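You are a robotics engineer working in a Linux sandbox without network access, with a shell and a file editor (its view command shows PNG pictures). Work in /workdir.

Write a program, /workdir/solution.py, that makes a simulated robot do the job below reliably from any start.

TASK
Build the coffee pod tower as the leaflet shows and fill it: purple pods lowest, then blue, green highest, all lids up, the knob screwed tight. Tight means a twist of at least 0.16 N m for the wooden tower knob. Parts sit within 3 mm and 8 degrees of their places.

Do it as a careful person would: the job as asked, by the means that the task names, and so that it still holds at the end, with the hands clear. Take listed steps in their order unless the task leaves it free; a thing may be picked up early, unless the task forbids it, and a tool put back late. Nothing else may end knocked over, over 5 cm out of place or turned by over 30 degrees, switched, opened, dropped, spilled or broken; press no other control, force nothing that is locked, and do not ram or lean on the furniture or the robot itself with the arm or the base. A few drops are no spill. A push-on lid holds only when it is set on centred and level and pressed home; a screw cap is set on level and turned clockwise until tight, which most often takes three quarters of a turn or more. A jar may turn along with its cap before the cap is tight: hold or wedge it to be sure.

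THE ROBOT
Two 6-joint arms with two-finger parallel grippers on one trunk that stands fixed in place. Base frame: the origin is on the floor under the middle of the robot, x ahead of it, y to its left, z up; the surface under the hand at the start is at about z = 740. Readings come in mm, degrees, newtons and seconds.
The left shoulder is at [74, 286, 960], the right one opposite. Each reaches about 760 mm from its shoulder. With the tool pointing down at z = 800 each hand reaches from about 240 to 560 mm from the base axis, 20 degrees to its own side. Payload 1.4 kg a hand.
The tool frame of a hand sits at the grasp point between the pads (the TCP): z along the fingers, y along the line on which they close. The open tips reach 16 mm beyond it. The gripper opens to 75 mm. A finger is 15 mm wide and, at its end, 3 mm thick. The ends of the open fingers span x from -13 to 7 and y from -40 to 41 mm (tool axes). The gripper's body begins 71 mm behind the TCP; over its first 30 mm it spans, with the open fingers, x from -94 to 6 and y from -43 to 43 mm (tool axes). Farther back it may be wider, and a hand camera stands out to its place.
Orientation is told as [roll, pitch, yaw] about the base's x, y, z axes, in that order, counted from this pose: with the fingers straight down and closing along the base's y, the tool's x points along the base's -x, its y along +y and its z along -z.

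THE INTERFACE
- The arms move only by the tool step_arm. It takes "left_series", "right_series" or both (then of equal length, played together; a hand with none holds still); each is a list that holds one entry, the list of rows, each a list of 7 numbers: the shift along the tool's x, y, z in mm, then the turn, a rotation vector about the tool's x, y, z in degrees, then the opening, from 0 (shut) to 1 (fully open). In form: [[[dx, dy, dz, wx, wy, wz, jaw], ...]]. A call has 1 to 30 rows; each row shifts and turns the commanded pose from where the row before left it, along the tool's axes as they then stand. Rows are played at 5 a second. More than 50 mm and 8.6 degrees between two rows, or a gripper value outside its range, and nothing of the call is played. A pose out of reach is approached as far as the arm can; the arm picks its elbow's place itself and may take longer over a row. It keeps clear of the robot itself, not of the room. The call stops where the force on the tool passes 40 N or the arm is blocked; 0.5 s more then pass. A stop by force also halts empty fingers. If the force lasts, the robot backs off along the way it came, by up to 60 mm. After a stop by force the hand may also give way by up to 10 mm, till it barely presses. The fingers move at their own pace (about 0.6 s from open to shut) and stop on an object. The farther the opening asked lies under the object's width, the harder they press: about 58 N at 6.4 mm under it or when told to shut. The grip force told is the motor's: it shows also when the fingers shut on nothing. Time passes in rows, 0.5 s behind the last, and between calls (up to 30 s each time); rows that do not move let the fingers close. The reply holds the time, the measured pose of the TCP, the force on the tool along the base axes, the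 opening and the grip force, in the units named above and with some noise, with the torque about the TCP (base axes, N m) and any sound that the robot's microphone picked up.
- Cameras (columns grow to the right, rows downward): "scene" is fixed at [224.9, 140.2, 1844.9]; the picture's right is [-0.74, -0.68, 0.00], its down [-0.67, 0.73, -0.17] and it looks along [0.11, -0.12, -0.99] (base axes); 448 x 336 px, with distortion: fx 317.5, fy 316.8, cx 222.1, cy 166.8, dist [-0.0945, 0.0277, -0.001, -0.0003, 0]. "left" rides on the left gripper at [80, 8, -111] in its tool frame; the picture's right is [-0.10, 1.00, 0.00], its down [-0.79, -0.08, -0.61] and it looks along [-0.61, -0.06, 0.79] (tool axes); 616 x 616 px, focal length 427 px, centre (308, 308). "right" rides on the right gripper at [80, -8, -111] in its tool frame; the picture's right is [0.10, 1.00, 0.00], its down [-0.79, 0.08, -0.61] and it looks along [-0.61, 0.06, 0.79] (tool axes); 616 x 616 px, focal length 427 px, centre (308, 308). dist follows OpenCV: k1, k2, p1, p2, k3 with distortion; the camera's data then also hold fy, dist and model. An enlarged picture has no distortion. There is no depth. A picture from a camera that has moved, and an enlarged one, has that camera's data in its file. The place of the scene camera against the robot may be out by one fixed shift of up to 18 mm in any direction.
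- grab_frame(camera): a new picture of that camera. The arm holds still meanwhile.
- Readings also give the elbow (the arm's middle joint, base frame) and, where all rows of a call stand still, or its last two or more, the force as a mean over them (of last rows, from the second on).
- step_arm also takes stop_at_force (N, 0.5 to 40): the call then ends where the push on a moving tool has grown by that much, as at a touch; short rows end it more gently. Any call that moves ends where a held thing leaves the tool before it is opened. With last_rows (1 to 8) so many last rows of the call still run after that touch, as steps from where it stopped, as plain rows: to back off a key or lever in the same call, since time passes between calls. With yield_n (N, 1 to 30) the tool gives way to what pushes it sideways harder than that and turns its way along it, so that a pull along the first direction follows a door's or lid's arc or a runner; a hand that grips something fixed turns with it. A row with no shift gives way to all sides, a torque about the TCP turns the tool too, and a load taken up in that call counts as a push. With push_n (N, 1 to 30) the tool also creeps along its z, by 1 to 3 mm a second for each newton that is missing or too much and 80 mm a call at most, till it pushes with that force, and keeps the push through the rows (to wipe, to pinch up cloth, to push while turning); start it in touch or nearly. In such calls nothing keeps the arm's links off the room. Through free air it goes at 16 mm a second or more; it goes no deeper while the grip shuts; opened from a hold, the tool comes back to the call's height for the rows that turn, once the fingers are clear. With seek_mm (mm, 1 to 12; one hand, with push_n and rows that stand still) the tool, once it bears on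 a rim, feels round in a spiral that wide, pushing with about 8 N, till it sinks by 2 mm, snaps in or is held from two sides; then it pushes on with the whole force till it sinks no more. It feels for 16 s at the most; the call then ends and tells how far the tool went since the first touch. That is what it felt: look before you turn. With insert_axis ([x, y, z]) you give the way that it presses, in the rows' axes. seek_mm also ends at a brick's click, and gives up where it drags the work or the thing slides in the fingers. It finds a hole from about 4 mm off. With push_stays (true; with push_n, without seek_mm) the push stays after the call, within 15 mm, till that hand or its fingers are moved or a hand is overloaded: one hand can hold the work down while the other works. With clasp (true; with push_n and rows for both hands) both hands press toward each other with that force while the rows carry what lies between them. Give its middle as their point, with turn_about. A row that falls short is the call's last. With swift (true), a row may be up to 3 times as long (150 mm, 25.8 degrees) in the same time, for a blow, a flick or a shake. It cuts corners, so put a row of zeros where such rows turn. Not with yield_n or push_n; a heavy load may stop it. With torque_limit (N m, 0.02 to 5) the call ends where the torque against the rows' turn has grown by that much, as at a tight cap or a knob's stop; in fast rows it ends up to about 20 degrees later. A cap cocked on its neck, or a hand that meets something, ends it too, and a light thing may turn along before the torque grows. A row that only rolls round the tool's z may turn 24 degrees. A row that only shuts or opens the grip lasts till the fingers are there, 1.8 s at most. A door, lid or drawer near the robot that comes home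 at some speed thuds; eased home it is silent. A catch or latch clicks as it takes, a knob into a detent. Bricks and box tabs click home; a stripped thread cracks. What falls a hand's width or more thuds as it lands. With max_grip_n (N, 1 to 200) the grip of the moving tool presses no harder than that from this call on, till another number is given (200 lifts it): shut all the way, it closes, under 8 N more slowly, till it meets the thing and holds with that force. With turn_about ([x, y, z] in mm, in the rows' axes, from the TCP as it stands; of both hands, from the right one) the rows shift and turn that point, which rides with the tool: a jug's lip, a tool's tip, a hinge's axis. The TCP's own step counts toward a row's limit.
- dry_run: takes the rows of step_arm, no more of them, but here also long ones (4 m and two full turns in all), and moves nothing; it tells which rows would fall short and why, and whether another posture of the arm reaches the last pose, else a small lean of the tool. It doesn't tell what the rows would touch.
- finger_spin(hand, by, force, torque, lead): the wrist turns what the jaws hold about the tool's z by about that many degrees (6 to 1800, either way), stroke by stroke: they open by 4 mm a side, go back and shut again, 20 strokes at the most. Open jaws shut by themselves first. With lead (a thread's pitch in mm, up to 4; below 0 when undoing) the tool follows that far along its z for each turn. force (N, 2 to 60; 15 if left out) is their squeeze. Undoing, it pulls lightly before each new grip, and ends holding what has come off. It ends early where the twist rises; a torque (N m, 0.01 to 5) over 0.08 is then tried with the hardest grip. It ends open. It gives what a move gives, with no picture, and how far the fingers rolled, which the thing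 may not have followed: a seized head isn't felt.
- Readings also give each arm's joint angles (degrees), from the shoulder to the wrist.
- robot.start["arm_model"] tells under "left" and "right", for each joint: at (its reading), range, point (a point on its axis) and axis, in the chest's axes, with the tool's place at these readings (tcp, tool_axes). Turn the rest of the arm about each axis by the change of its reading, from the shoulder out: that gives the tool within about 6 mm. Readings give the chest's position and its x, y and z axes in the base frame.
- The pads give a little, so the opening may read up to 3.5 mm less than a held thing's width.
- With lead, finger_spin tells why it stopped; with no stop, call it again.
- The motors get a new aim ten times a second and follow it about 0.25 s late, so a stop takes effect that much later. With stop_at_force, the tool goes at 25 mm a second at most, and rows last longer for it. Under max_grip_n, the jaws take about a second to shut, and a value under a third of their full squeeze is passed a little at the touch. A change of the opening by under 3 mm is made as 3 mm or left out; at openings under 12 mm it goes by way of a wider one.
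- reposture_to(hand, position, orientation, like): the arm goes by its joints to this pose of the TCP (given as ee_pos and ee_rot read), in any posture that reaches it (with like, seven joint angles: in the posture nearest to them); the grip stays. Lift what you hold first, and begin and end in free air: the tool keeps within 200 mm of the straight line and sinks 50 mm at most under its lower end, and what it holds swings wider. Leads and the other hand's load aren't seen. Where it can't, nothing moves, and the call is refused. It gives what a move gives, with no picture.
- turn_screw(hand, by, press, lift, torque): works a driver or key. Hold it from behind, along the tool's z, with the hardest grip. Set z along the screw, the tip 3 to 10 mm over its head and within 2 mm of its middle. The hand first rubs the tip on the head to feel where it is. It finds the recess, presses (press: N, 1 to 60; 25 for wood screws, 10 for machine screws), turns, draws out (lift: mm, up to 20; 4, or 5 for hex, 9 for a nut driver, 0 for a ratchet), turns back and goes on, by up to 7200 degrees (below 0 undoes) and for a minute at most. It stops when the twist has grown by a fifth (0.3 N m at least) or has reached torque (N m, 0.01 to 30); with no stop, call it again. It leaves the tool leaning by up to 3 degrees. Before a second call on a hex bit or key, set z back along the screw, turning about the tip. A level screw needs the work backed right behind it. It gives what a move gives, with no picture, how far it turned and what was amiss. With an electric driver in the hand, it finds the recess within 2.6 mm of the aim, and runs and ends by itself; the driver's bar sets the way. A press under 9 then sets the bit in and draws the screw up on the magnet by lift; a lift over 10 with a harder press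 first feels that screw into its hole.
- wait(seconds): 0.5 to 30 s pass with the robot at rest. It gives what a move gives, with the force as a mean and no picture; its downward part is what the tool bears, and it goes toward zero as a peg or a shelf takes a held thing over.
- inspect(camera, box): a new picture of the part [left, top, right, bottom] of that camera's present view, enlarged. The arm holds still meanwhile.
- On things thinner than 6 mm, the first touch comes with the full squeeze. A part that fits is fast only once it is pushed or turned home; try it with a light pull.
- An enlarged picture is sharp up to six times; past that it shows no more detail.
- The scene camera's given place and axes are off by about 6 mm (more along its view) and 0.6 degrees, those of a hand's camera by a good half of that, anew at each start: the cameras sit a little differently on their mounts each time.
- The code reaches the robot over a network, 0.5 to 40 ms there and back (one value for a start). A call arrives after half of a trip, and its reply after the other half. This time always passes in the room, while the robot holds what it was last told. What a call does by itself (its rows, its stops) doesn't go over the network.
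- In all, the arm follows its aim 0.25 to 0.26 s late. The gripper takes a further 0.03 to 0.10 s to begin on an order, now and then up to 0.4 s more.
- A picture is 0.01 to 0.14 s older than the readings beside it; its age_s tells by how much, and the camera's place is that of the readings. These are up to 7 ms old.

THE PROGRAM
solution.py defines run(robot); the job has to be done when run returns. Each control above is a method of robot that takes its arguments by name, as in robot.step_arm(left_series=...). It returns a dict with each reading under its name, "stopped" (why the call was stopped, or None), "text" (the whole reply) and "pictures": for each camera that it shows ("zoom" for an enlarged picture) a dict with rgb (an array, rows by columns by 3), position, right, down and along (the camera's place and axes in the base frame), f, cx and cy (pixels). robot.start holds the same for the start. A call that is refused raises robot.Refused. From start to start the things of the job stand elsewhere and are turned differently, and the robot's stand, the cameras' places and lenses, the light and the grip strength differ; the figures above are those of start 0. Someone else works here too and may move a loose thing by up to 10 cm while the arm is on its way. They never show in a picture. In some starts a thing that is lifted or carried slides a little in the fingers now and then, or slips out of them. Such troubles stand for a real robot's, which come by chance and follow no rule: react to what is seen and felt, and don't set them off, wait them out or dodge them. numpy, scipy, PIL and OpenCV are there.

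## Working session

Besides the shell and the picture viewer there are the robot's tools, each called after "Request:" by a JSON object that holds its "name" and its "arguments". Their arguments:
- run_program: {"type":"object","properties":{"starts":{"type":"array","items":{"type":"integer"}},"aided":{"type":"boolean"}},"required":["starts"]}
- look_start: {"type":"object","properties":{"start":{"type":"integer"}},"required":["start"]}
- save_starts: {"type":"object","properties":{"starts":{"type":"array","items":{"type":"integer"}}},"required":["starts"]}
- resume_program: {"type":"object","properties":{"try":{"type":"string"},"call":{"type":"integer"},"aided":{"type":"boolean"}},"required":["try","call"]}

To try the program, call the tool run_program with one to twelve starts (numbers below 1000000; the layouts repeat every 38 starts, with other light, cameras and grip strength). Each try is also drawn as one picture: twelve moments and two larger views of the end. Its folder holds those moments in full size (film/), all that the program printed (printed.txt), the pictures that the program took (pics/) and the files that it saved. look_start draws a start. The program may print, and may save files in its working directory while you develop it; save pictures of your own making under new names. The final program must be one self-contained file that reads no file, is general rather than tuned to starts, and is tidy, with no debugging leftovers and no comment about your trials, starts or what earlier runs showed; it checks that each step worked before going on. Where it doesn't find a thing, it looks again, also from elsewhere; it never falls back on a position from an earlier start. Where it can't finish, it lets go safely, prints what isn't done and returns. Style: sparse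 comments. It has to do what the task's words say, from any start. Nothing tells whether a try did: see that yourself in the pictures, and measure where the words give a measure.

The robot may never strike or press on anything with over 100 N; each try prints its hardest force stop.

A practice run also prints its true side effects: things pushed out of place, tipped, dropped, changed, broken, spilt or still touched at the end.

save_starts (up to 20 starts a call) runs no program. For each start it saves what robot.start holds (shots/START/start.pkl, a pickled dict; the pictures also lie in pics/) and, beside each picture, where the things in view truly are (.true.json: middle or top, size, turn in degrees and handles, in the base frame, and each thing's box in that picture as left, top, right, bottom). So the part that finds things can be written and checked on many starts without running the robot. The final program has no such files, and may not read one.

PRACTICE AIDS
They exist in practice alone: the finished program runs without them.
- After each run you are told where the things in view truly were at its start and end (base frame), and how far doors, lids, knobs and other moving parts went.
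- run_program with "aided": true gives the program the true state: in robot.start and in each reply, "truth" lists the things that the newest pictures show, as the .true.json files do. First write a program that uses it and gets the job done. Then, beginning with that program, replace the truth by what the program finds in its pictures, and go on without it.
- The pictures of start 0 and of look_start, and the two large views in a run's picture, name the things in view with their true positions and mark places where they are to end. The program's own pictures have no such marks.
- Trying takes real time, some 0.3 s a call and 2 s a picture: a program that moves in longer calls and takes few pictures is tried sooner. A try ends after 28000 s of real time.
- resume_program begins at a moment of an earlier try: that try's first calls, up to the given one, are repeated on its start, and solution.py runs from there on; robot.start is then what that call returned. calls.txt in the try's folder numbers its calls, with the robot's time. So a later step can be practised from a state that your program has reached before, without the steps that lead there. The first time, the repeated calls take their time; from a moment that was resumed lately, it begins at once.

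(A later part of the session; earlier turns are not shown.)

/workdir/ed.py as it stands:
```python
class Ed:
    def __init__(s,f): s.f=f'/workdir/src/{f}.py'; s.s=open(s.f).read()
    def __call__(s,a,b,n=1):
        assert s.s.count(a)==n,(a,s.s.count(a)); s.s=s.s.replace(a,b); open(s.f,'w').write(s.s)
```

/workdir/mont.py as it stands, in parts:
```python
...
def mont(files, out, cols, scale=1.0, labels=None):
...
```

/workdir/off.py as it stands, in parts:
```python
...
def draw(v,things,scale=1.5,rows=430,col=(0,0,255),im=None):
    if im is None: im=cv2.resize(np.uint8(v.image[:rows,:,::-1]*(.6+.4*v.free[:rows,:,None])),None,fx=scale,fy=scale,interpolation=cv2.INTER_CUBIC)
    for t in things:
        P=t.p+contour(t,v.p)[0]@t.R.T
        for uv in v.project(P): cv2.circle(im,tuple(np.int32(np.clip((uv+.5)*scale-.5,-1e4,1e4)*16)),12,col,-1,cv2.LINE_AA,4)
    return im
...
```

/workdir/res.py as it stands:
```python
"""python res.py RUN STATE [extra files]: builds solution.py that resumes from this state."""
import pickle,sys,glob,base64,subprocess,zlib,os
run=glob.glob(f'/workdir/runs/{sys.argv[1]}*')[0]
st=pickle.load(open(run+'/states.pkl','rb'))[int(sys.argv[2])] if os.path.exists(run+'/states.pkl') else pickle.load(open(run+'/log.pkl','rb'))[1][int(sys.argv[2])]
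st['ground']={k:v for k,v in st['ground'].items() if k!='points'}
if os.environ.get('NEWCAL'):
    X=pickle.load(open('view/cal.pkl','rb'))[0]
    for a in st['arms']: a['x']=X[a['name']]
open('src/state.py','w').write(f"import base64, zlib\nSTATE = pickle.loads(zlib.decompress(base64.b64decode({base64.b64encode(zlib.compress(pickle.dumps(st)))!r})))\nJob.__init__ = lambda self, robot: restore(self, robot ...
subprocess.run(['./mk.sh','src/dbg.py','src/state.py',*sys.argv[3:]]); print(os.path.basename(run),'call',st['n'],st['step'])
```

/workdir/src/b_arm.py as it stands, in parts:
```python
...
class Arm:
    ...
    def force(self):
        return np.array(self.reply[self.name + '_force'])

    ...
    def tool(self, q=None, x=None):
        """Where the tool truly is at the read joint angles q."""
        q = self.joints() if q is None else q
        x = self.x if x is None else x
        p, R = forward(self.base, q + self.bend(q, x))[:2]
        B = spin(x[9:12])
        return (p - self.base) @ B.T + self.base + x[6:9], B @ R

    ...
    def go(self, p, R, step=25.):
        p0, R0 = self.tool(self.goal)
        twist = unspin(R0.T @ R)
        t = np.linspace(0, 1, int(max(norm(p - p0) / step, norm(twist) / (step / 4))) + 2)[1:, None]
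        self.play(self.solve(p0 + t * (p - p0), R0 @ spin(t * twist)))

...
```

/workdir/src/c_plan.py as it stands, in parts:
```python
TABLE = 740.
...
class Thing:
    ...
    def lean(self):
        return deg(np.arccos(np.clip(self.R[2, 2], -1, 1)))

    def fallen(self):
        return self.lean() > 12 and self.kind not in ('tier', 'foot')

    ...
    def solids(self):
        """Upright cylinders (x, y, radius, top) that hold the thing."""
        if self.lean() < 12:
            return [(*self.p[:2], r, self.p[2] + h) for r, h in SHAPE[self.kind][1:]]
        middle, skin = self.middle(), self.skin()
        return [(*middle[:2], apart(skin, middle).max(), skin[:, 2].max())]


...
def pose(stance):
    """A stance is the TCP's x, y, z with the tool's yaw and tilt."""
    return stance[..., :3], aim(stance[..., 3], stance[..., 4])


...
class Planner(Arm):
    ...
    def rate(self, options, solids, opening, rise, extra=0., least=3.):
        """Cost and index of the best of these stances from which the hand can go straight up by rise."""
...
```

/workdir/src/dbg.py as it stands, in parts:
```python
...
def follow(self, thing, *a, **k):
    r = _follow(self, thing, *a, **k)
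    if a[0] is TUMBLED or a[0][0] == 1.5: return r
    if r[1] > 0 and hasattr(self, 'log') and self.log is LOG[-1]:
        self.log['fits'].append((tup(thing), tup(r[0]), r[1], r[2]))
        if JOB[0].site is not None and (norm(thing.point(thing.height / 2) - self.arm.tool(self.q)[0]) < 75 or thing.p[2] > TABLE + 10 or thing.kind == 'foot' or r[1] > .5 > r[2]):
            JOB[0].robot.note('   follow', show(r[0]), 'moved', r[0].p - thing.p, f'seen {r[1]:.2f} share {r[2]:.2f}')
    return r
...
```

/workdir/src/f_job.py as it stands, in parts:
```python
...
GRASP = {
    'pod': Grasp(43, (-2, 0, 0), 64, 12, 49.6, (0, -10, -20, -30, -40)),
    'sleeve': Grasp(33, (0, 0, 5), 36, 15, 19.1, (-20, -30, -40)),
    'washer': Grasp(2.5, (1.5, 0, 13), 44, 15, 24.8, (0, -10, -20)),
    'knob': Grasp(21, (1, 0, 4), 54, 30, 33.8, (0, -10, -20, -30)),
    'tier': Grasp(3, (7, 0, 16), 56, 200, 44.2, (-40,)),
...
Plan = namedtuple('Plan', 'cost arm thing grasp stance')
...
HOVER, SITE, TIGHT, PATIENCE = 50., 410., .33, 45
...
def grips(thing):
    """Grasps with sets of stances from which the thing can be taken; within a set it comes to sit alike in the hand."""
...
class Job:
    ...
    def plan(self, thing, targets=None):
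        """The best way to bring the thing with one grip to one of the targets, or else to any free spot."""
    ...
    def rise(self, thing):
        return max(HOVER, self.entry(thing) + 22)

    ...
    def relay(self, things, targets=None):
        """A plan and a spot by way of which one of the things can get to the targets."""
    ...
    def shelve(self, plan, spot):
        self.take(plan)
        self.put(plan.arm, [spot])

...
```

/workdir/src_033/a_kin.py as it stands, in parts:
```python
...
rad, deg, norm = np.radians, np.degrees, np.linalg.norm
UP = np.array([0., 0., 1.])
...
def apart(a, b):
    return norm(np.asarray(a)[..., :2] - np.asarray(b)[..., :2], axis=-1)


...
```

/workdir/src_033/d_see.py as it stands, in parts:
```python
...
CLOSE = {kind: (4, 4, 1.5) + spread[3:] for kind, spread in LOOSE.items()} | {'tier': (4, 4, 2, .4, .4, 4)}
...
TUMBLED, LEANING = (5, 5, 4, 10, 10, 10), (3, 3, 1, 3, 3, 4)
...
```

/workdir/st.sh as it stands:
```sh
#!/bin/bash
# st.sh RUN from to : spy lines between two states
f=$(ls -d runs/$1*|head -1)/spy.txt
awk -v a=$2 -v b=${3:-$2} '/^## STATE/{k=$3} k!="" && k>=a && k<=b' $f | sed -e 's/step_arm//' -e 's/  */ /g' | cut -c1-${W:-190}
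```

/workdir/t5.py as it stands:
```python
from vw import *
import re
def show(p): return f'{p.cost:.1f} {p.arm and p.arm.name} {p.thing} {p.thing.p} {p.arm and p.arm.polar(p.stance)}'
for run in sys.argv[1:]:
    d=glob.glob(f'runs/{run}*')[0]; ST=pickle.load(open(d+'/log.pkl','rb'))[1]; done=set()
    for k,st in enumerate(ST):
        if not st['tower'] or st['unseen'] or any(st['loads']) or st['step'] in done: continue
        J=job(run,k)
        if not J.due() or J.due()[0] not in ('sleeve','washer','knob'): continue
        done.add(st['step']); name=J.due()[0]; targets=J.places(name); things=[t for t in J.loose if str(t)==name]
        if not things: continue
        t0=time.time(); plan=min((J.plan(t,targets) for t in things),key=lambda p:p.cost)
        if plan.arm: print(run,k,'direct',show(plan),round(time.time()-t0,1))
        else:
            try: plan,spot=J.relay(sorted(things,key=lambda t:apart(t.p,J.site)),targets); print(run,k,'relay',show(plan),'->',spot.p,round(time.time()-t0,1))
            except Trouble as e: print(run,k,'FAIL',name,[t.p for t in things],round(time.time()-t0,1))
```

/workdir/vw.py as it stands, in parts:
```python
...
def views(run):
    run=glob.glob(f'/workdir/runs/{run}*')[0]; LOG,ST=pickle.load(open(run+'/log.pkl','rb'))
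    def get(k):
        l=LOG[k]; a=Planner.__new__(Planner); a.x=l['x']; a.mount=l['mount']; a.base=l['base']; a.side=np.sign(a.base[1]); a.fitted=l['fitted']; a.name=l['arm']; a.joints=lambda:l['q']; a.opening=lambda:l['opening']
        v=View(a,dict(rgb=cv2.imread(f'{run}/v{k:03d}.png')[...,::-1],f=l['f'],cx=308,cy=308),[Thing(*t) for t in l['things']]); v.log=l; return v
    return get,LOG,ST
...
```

```bash
cd /workdir && W=170 ./st.sh 034_start22 38 | grep -vE "^[0-9]+ (grab|[lr] rows 1 \[0. 0.)" | sed -n '1,2p;3p;20,75p'; echo; W=170 ./st.sh 034_start21 9 | grep -E "^##" | head -50
```

```text
## STATE 38 tower 16 call 1211 t 1330.6 cpu 125
## > add (green pod)
## > take (plan(7.8 right <green pod [ 444.8 -223.8 743.2] lean 0.4 yaw 0.1> [ 11.2 390.6 784.9 -1.2 -40. ] (43, (-2, 0, 0), 64, 12, 49.6)))
1228 r rows 1 [ 1.6 -0.1 1.9 0.1 -0. 0. ] jaw 0.85 t 1351.7 F [-1.9, -1.5, 2.3] T 0.03 open 63.9 0.0 p [ 441.8 -222.7 788.2] 
1229 r rows 1 [ 1.9 -0.4 1.6 0.1 0.1 0.1] jaw 0.85 t 1352.4 F [0.4, -0.1, 1.2] T -0.03 open 63.9 0.0 p [ 441.5 -224.2 786.3] 
## < sink 0.23
1230 r rows 2 [0. 0. 0. 0. 0. 0.] jaw 0.00 {'max_grip_n': 12} t 1354.1 F [-1.1, -0.6, 0.2] T -0.01 open 50.3 7.7 p [ 440.8 -224.3 785.2] 
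1231 r rows 2 [0. 0. 0. 0. 0. 0.] jaw 0.00 {'max_grip_n': 12} t 1355.0 F [-0.8, -0.2, 0.5] T -0.03 open 50.3 8.4 p [ 440.9 -224.3 785.2] 
1232 r rows 4 [-32.1 1.1 -39.7 0. 0.1 -0. ] jaw 0.00 t 1356.3 F [2.1, 0.6, -2.8] T 0.04 open 50.3 7.9 p [ 439.2 -224.5 830.7] 
## > put (right, (<green pod [401. 140.3 884. ] lean 0.0 yaw 0.0>, <green pod [464.4 108.6 884. ] lean 0.0 yaw 0.0>), True)
## > exact (right, [462.8 107.8 955.9 30. -39.9], <green pod [464.4 108.6 884. ] lean 0.0 yaw 0.0>, True)
1233 r rows 19 [-168.9 313.9 -7.3 -13.4 0.8 -14.8] jaw 0.00 t 1361.1 F [4.9, 6.0, 1.8] T -0.04 open 49.6 13.8 p [465.8 103. 949.6] 
1234 r rows 1 [-2. 3.2 -2.8 0.1 -0.5 -0. ] jaw 0.00 t 1361.8 F [-2.3, -3.7, -1.9] T 0.05 open 49.6 13.7 p [465. 105. 952.] 
1235 r rows 1 [-1.1 2. -1.9 -0.2 -0.3 -0.1] jaw 0.00 t 1362.5 F [1.4, 1.9, 1.0] T 0.0 open 49.6 12.8 p [463.6 107.4 956.7] 
## view 129 [ 45.3 573.3 955.9 -15.3 -39.9]
## > gauge (view)
## follow <green pod [463.4 106.3 916.8] lean 3.5 yaw 20.2> moved [-1.8 -1.8 1.3] seen 0.75 share 0.63
## follow <green pod [459.4 104.9 913.2] lean 2.7 yaw 20.0> moved [-5.8 -3.2 1.7] seen 0.75 share 0.45
## follow <green pod [459.8 104.8 917.3] lean 3.5 yaw 20.0> moved [-1.6 -1. 1.5] seen 0.77 share 0.58
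## follow <green pod [463.4 106.3 916.8] lean 3.6 yaw 20.2> moved [-5.6 -3.9 1. ] seen 0.75 share 0.64
## follow <green pod [463.1 107.3 907.6] lean 0.2 yaw 20.1> moved [-2.1 -0.8 0.1] seen 0.78 share 0.42
## follow <green pod [456.4 103.2 917.1] lean 12.4 yaw 19.8> moved [-0.6 -0.1 0.5] seen 0.60 share 0.66
## follow <green pod [472.5 110.5 914.8] lean 7.3 yaw 19.8> moved [-0.9 -2.3 -1.8] seen 0.82 share 0.36
## follow <green pod [459.8 105.4 911.4] lean 6.8 yaw 20.0> moved [-0.4 0.3 -0.5] seen 0.67 share 0.53
## follow <green pod [467.1 107.7 915.4] lean 8.5 yaw 20.0> moved [-3.2 -3.3 3.5] seen 0.74 share 0.47
## follow <green pod [465.3 108.8 902.5] lean 1.2 yaw 20.2> moved [ 0.1 0.8 -0. ] seen 0.78 share 0.29
## < gauge <green pod [31.6 0.1 24.8] lean 127.7 yaw -163.9>
## < align [-0.6 -0.5 -0.1]
## < exact ([463.5 108.1 924. ], R)
## > lower (right, <green pod [464.4 108.6 884. ] lean 0.0 yaw 0.0>, [463.5 108.1 924. ], R)
## > enter (right, [463.5 108.1 933. ], R, 9)
1238 r rows 2 [ -0.6 0.2 1.8 -0.4 -12.3 -0.1] jaw 0.00 t 1364.8 F [3.6, 2.6, 0.1] T 0.03 open 49.6 13.5 p [464.5 109. 955. ] 
## > sink ([463.5 108.1 937. ], R)
1239 r rows 1 [ 6. -0.3 3.9 0. -0.1 -0.3] jaw 0.00 t 1365.5 F [0.5, 2.3, 0.3] T 0.01 open 49.6 13.4 p [463.6 107.4 947.4] 
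1240 r rows 1 [ 3.2 0.2 2.6 0. -0.2 -0.1] jaw 0.00 t 1366.2 F [1.8, 0.8, 0.3] T -0.01 open 49.6 13.5 p [463.7 107.1 944.3] 
1241 r rows 1 [2.2 0.4 1.9 0.1 0.1 0.2] jaw 0.00 t 1367.0 F [0.0, 0.3, -0.2] T 0.02 open 49.6 13.1 p [463.6 107.2 944.5] 
1242 r rows 1 [2.3 0. 1.9 0. 0. 0. ] jaw 0.00 t 1367.7 F [1.2, 0.3, 0.1] T 0.02 open 49.6 14.0 p [463.9 108.2 945. ] 
1243 r rows 1 [ 2.5 -0. 1.9 0. 0. 0. ] jaw 0.00 t 1368.4 F [1.1, -0.2, 1.8] T 0.01 open 49.6 13.6 p [465. 107.4 942.5] 
1244 r rows 1 [2. 0.1 1.5 0. 0.1 0. ] jaw 0.00 t 1369.1 F [0.3, 0.4, 0.0] T 0.01 open 49.6 13.3 p [463.4 108.5 940.6] 
1245 r rows 1 [ 2. -0.1 1.5 0. 0.1 0. ] jaw 0.00 t 1369.8 F [0.1, 0.0, 1.6] T 0.04 open 49.6 13.6 p [463.7 107.8 938.8] 
1246 r rows 1 [ 2. -0. 1.6 0. 0.1 0. ] jaw 0.00 t 1370.5 F [0.3, 0.3, 2.8] T -0.01 open 49.6 14.0 p [464.1 108.7 935.4] 
1247 r rows 1 [-4. 0.1 -3.2 0. 0. -0. ] jaw 0.00 t 1371.3 F [-1.4, -1.4, -1.2] T 0.01 open 49.6 13.5 p [463.1 107.7 935.6] 
## < sink -1.56
1248 r rows 1 [-0.2 0.1 0.2 0.1 0.2 0.1] jaw 0.00 t 1372.0 F [-0.7, -1.7, -0.9] T 0.03 open 49.6 13.6 p [463.9 108.7 938.9] 
1249 r rows 1 [ 0.2 -0.2 -0.3 -0. 0.3 -0. ] jaw 0.00 t 1372.7 F [-1.1, -1.5, -0.1] T -0.02 open 49.6 13.6 p [463.9 108.9 939.3] 
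1250 r rows 1 [ 0.2 -0.3 -0.3 -0. -0. -0.1] jaw 0.00 t 1373.4 F [-1.2, -1.4, 0.3] T -0.04 open 49.6 13.9 p [464. 108.8 939.2] 
1251 r rows 1 [ 0.2 -0.2 -0.3 -0.1 -0. -0.1] jaw 0.00 t 1374.1 F [-0.4, -0.3, -0.1] T 0.02 open 49.6 13.2 p [464.5 108.2 939.3] 
1252 r rows 1 [ 0.3 0.2 -0.4 -0.1 -0. -0.1] jaw 0.00 t 1374.8 F [0.0, -0.6, -0.3] T 0.0 open 49.6 13.8 p [463.7 108.5 938.2] 
1253 r rows 1 [ 0.1 -0.2 -0.2 0. -0. 0.1] jaw 0.00 t 1375.6 F [0.5, 0.9, -0.1] T -0.03 open 49.6 13.5 p [463.4 108. 937.6] 
## > sink ([463.5 108.1 923.5], R, 4, 4)
1254 r rows 1 [ 3. -0.1 2.5 -0. -0.1 0.1] jaw 0.00 t 1376.3 F [1.0, -0.2, 1.2] T 0.03 open 49.6 13.5 p [462.4 108.1 933.6] 
1255 r rows 1 [ 2.8 -0.4 2.9 -0.1 -0.1 0. ] jaw 0.00 t 1377.0 F [-0.2, 0.0, 0.9] T 0.04 open 49.6 13.2 p [463.1 107.8 932.3] 
1256 r rows 1 [ 2.5 -0.1 2.4 0. 0. 0. ] jaw 0.00 t 1377.7 F [0.1, -0.1, 1.1] T 0.01 open 49.6 12.8 p [463.5 108. 931.8] 
1257 r rows 1 [-3.3 0.1 -2.7 0. 0. -0. ] jaw 0.00 t 1378.4 F [-0.3, -1.4, 1.0] T -0.01 open 49.6 13.4 p [463.3 108.2 932.2] 
## < sink 8.24
1258 r rows 1 [-14. 0.3 -11.3 0. 0. -0. ] jaw 0.00 t 1379.2 F [0.1, 0.7, -2.0] T -0.05 open 49.6 13.5 p [463.7 106. 942.3] 
1259 r rows 1 [-0. -0. -3.2 0. 0. 0. ] jaw 0.00 t 1379.9 F [0.7, 2.1, 0.1] T 0.0 open 49.6 13.4 p [462.7 107.2 948. ] 
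## > sink ([461.4 106.8 937. ], R)
1260 r rows 1 [ 3.8 0.1 2.2 -0.1 -0.1 0. ] jaw 0.00 t 1380.6 F [1.7, 1.8, 1.2] T 0.0 open 49.6 13.9 p [461. 105.7 942.2] 

## STATE 9 tower 4 call 371 t 481.2 cpu 96
## > add (purple pod)
## > take (plan(7.4 right <purple pod [ 529. -246. 743.2] lean 0.6 yaw 0.0> [ 6.5 470.8 784.9 33.5 -40. ] (43, (-2, 0, 0), 64, 12, 49.6)))
## view 59 [ 7.7 461.3 847.3 13.9 -10. ]
## view 60 [ 6.6 469.2 836.8 33.4 -40. ]
## follow <purple pod [ 526.2 -246.4 745.1] lean 0.1 yaw 0.0> moved [-1.1 -1. -0.1] seen 0.99 share 0.85
## > sink ([ 525. -247.2 786.8], R)
## < sink -1.69
## > put (right, (<purple pod [399.1 142.7 760. ] lean 0.0 yaw 0.0>, <purple pod [424.4 45.8 760. ] lean 0.0 yaw 0.0>), True)
## > exact (right, [424.7 44.6 831.7 100. -40.5], <purple pod [424.4 45.8 760. ] lean 0.0 yaw 0.0>, True)
## view 61 [ 43.4 501.6 831.7 56.6 -40.4]
## > gauge (view)
## follow <purple pod [421.5 48.1 789.9] lean 1.9 yaw 59.9> moved [-1.5 2.6 -1. ] seen 0.85 share 0.45
## follow <purple pod [422.3 48.1 787.2] lean 0.8 yaw 59.9> moved [-0.7 2.7 0.2] seen 0.86 share 0.48
## follow <purple pod [423.1 43.7 790.1] lean 5.4 yaw 59.7> moved [-0.7 2.6 -1.1] seen 0.82 share 0.57
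## follow <purple pod [422. 49.3 789.3] lean 4.9 yaw 59.6> moved [-0.3 -0.4 -1.9] seen 0.84 share 0.85
## < gauge <purple pod [23.5 0.5 35.6] lean 144.5 yaw -133.9>
## < align [0. 0. 0.]
## < exact ([425. 44.3 802.6], R)
## > lower (right, <purple pod [424.4 45.8 760. ] lean 0.0 yaw 0.0>, [425. 44.3 802.6], R)
## > enter (right, [425. 44.3 811.6], R, 9)
## > sink ([425. 44.3 815.6], R)
## < sink 0.37
## > sink ([425. 44.3 802.1], R, 4, 4)
## < sink 11.15
## > sink ([425.5 41.8 815.6], R)
## < sink 0.28
## > sink ([425.5 41.8 802.1], R, 4, 4)
## < sink 13.03
## > sink ([424.6 46.8 815.6], R)
## < sink 0.60
## > sink ([424.6 46.8 802.1], R, 4, 4)
## < sink 10.93
## > sink ([422.9 43.9 815.6], R)
## < sink 0.11
## > sink ([422.9 43.9 802.1], R, 4, 4)
## < sink 10.95
## > sink ([427.2 44.7 815.6], R)
## < sink -0.79
## > sink ([427.2 44.7 802.1], R, 4, 4)
## < sink 10.65
## > sink ([425.8 39.9 815.6], R)
## < sink -0.92
## > sink ([425.8 39.9 802.1], R, 4, 4)
## < sink 10.61
## ! enter Trouble('the purple pod did not go in')
## ! lower Trouble('the purple pod did not go in')
## ! put Trouble('the purple pod did not go in')
## ! add Trouble('the purple pod did not go in')
```

```bash
cd /workdir && cat > t6.py <<'EOF'
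from vw import *
ims=[]
for run,k in [(a.split(':')[0],int(a.split(':')[1])) for a in sys.argv[1:]]:
    get,LOG,ST=views(run); v=get(k); F=v.log['fits']
    p,R=v.arm.tool(v.q)
    F=[f for f in F if norm(f[1][1]-p)<70]
    best=max(F,key=lambda f:f[3])
    im=draw(v,[Thing(*best[1])],2,rows=480,col=(0,255,0)); draw(v,[Thing(*F[0][1])],2,rows=480,im=im); ims.append(im[200:900,250:1000])
    print([(t['name'],t.get('middle'),t.get('turn')) for t in v.log['truth'] if 'pod' in t['name']][:3], p)
mont(ims,'/workdir/view/m.png',2,1)
EOF
OMP_NUM_THREADS=1 python t6.py 034_start22:129 034_start21:61
```

```text
[('pod tower foot', None, None), ('purple pod', None, None), ('purple pod', None, None)] [463.63 107.26 956.39]
[('pod tower foot', None, None), ('purple pod', None, None), ('purple pod', None, None)] [423.49  44.39 831.61]
```

View /workdir/view/m.png

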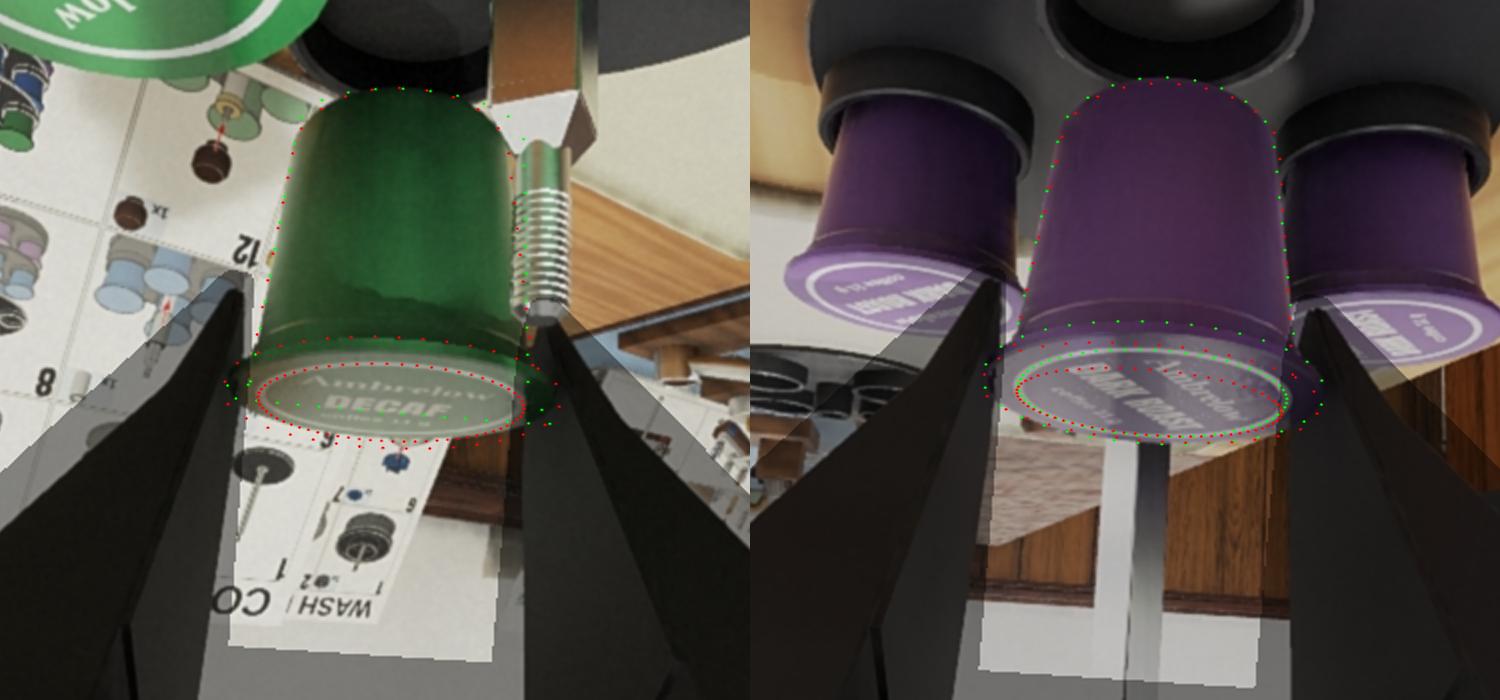

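```bash
cd /workdir && cat > /tmp/e.py <<'EOF'
from ed import Ed
r=Ed('f_job')
r("""        best = Plan(np.inf, None, thing, None, None)
        for arm in self.arms:
            spots = targets or self.spots(thing, [arm], 110)
            for grasp, options in grips(thing):
                if targets and targets[0].p[2] > TABLE + 12 and options[0, 4] not in GRASP[thing.kind].tilts:
                    continue
                p, R = pose(options)
                tips = np.array([p + R @ [x, y * (grasp.opening / 2 + 2), 16] for x in (-5, 7) for y in (-1, 0, 1)])
                rim = np.maximum(self.ground.rim(tips), 4 * (tips[..., 2] - TABLE - 13)).min(0)
                cost, k = arm.rate(options, self.solids(thing), grasp.opening, self.rise(thing), np.clip(8 - rim, 0, None) * (.5 if targets else 1.5))
""","""        best, in_tower = Plan(np.inf, None, thing, None, None), bool(targets) and targets[0].p[2] > TABLE + 12
        for arm in self.arms:
            spots = targets or self.spots(thing, [arm], 110)
            for grasp, options in grips(thing):
                if in_tower and options[0, 4] not in GRASP[thing.kind].tilts:
                    continue
                p, R = pose(options)
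                tips = np.array([p + R @ [x, y * (grasp.opening / 2 + 2), 16] for x in (-5, 7) for y in np.linspace(-1, 1, 9)])
                rim = np.maximum(self.ground.rim(tips), 4 * (tips[..., 2] - TABLE - 13)).min(0)
                snag = np.where(in_tower & (rim < 1), np.inf, np.clip(8 - rim, 0, None) * (.7 if in_tower else 1.5))
                cost, k = arm.rate(options, self.solids(thing), grasp.opening, self.rise(thing), snag)
""")
r("""        if not plan.arm:
            return self.shelve(*self.relay(sorted(things, key=lambda thing: apart(thing.p, self.site)), targets))
""","""        if not plan.arm or self.misses > 1:
            self.misses = 0
            return self.shelve(*self.relay(sorted(things, key=lambda thing: apart(thing.p, self.site)), targets))
""")
r("""        self.patience = PATIENCE
        self.rng""","""        self.patience, self.misses = PATIENCE, 0
        self.rng""")
r("""        except Trouble:
            if awry:
""","""        except Trouble:
            self.misses += 1
            if awry:
""")
r("""        self.loose.remove(thing)
        arm.go(p + self.rise(thing) * UP, R, 14)
""","""        self.loose.remove(thing)
        self.misses = 0
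        arm.go(p + self.rise(thing) * UP, R, 14)
""")
r("""            fitted, seen, share = view.follow(thing, LEANING if thing.lean() > 4 else CLOSE[thing.kind])
            if seen > .3 and share > (.42 if thing.fallen() else .5):
""","""            spread = LEANING if thing.lean() > 4 else CLOSE[thing.kind]
            fitted, seen, share = view.follow(thing, spread)
            if thing is wanted and not share:
                # Glare can hide a thing's colour; its edges then have to match the better.
                fitted, seen, share = view.follow(thing, spread, painted=False)
                share -= .2
            if seen > .3 and share > (.42 if thing.fallen() else .5):
""")
r("share + .02","share + .06")
r=Ed('d_see')
r("(32, .35, .25), (66, 1, 1)","(32, .2, .25), (66, 1, 1)")
r=Ed('b_arm')
r("""            probe = pushed > 2 and step > 5
""","""            probe = pushed > 2 and step > 5
            if pushed > 2 and self.force()[2] > 15:
                break
""")
r=Ed('dbg')
r("self.site, Planner.rear, self.tries,","self.misses = 0\n    self.site, Planner.rear, self.tries,")
EOF
python /tmp/e.py; ./mk.sh src/dbg.py; OMP_NUM_THREADS=1 python t5.py 034_start21 034_start23 034_start18 034_start24 034_start17 034_start6 034_start20 034_start22| grep -v sleeve
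```

```text
034_start21 47 relay 9.6 left washer [275.56 411.1  743.  ] [ 26.86 245.69 758.05 -26.86  10.  ] -> [258.  20. 740.] 1.6
034_start23 43 relay 4.5 left washer [265.18 496.28 743.01] [ 43.2  286.58 758.05 -43.2   10.  ] -> [274.   4. 744.] 1.1
034_start23 47 direct 4.2 left knob [318.44 571.99 743.02] [ 46.45 373.99 768.1   43.55 -20.  ] 0.2
034_start18 49 relay 14.1 left washer [206.2  498.53 743.  ] [ 52.39 249.19 757.21 -62.39  20.  ] -> [242.  20. 740.] 1.1
034_start18 55 direct 4.1 left knob [319.12 553.18 743.01] [ 44.22 362.   768.1   35.78 -20.  ] 0.2
034_start24 45 direct 5.0 left washer [298.1  404.18 743.  ] [ 23.24 257.59 758.23  36.76 -20.  ] 0.1
034_start24 48 relay 17.1 left knob [261.46 518.81 743.03] [ 47.5  298.01 767.77  22.5   10.  ] -> [258.  28. 740.] 1.7
034_start17 46 direct 4.4 left washer [282.35 620.37 743.  ] [ 55.03 387.19 758.23  24.97 -20.  ] 0.1
034_start17 49 direct 4.0 left knob [332.83 472.97 743.02] [ 32.41 321.88 768.1   -2.41 -20.  ] 0.2
034_start6 50 direct 4.9 left washer [363.37 679.27 742.  ] [ 51.26 482.71 757.23   8.74 -20.  ] 0.2
034_start6 53 direct 4.6 left knob [430.03 615.36 743.01] [ 40.42 485.12 768.1   19.58 -20.  ] 0.1
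034_start20 49 direct 4.7 left washer [456.92 544.99 743.02] [ 31.7  463.31 758.25  -1.7  -20.  ] 0.1
034_start20 52 direct 4.9 left knob [353.64 707.46 743.  ] [ 54.19 501.48 768.1   35.81 -20.  ] 0.1
034_start22 49 direct 7.2 left washer [479.63 520.16 743.  ] [ 27.35 472.56 758.23  62.65 -20.  ] 0.1
034_start22 52 direct 4.2 left knob [401.01 414.92 743.03] [ 18.7  358.03 767.97   1.3  -30.  ] 0.1
```

```bash
cd /workdir && cat > /tmp/e.py <<'EOF'
from ed import Ed
r=Ed('f_job')
r("4 * (tips[..., 2] - TABLE - 13)","2 * (tips[..., 2] - TABLE - 9)")
EOF
python /tmp/e.py; OMP_NUM_THREADS=1 python t5.py 034_start21 034_start24 | grep -v sleeve; python res.py 034_start21 47
```

```text
034_start21 47 relay 9.6 left washer [275.56 411.1  743.  ] [ 26.86 245.69 758.05 -26.86  10.  ] -> [258.  20. 740.] 1.7
034_start24 45 direct 5.0 left washer [298.1  404.18 743.  ] [ 23.24 257.59 758.23  36.76 -20.  ] 0.2
034_start24 48 direct 7.7 left knob [261.46 518.81 743.03] [ 47.34 296.07 768.11  22.66 -20.  ] 0.2
034_start21 call 1552 19
```

Request:
{"name": "resume_program", "arguments": {"try": "034_start21", "call": 1552, "aided": true}}

```text
start 21: the program ran to its end; ended at 2178 s after 414 calls; force stops 0; side effects: none; picture: runs/035_start21/film.png
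truly, at the start (base frame, mm): pod tower foot middle [487.0, 106.0, 851.0], turned -94.0 degrees; black tier middle [511.0, 458.0, 755.0], turned -90.0 degrees; purple pod middle [328.0, 129.0, 762.0], turned 61.0 degrees; purple pod middle [386.0, -138.0, 766.0], turned -20.0 degrees; purple pod middle [386.0, -296.0, 766.0], turned 50.0 degrees; purple pod middle [535.0, -239.0, 766.0], turned 79.0 degrees; chrome sleeve middle [543.0, -87.0, 764.0], turned -90.0 degrees; black tier middle [511.0, 286.0, 755.0], turned -90.0 degrees; blue pod middle [307.0, -217.0, 766.0], turned -65.0 degrees; blue pod middle [327.0, 8.0, 762.0], turned -40.0 degrees; blue pod middle [465.0, -138.0, 766.0], turned 75.0 degrees; blue pod middle [481.0, -368.0, 762.0], turned 55.0 degrees; chrome sleeve middle [550.0, -328.0, 764.0], turned -76.0 degrees; black tier middle [339.0, 286.0, 755.0], turned -90.0 degrees; green pod middle [307.0, -138.0, 766.0], turned -40.0 degrees; green pod middle [307.0, -296.0, 766.0], turned 30.0 degrees
truly, at the end (base frame, mm): pod tower foot middle [417.0, 97.0, 851.0], turned -120.0 degrees; black tier middle [417.0, 97.0, 829.0], turned -125.0 degrees; black tier middle [417.0, 97.0, 767.0], turned -123.0 degrees; blue pod middle [408.0, 147.0, 844.0], turned -94.0 degrees; blue pod middle [368.0, 89.0, 844.0], turned 43.0 degrees; chrome sleeve middle [417.0, 97.0, 922.0], turned -6.0 degrees; black tier middle [417.0, 97.0, 891.0], turned -35.0 degrees; green pod middle [369.0, 89.0, 906.0], turned 9.0 degrees; green pod middle [409.0, 147.0, 906.0], turned 180.0 degrees; green pod middle [425.0, 48.0, 906.0], turned -170.0 degrees; green pod middle [466.0, 106.0, 906.0], turned 123.0 degrees; brass collar middle [417.0, 97.0, 946.0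], turned 134.0 degrees; wooden tower knob middle [417.0, 97.0, 966.0], turned 138.0 degrees; ginger tin middle [385.0, -635.0, 778.0], turned -95.0 degrees; tier tray middle [425.0, 372.0, 746.0], turned -90.0 degrees; paprika tin middle [390.0, -730.0, 778.0], turned -86.0 degrees
calls 1966 views 34 time 2178.0 cpu 24 tower 21
```

```bash
cd /workdir && ./mk.sh src/dbg.py
```

```text
(no output)
```

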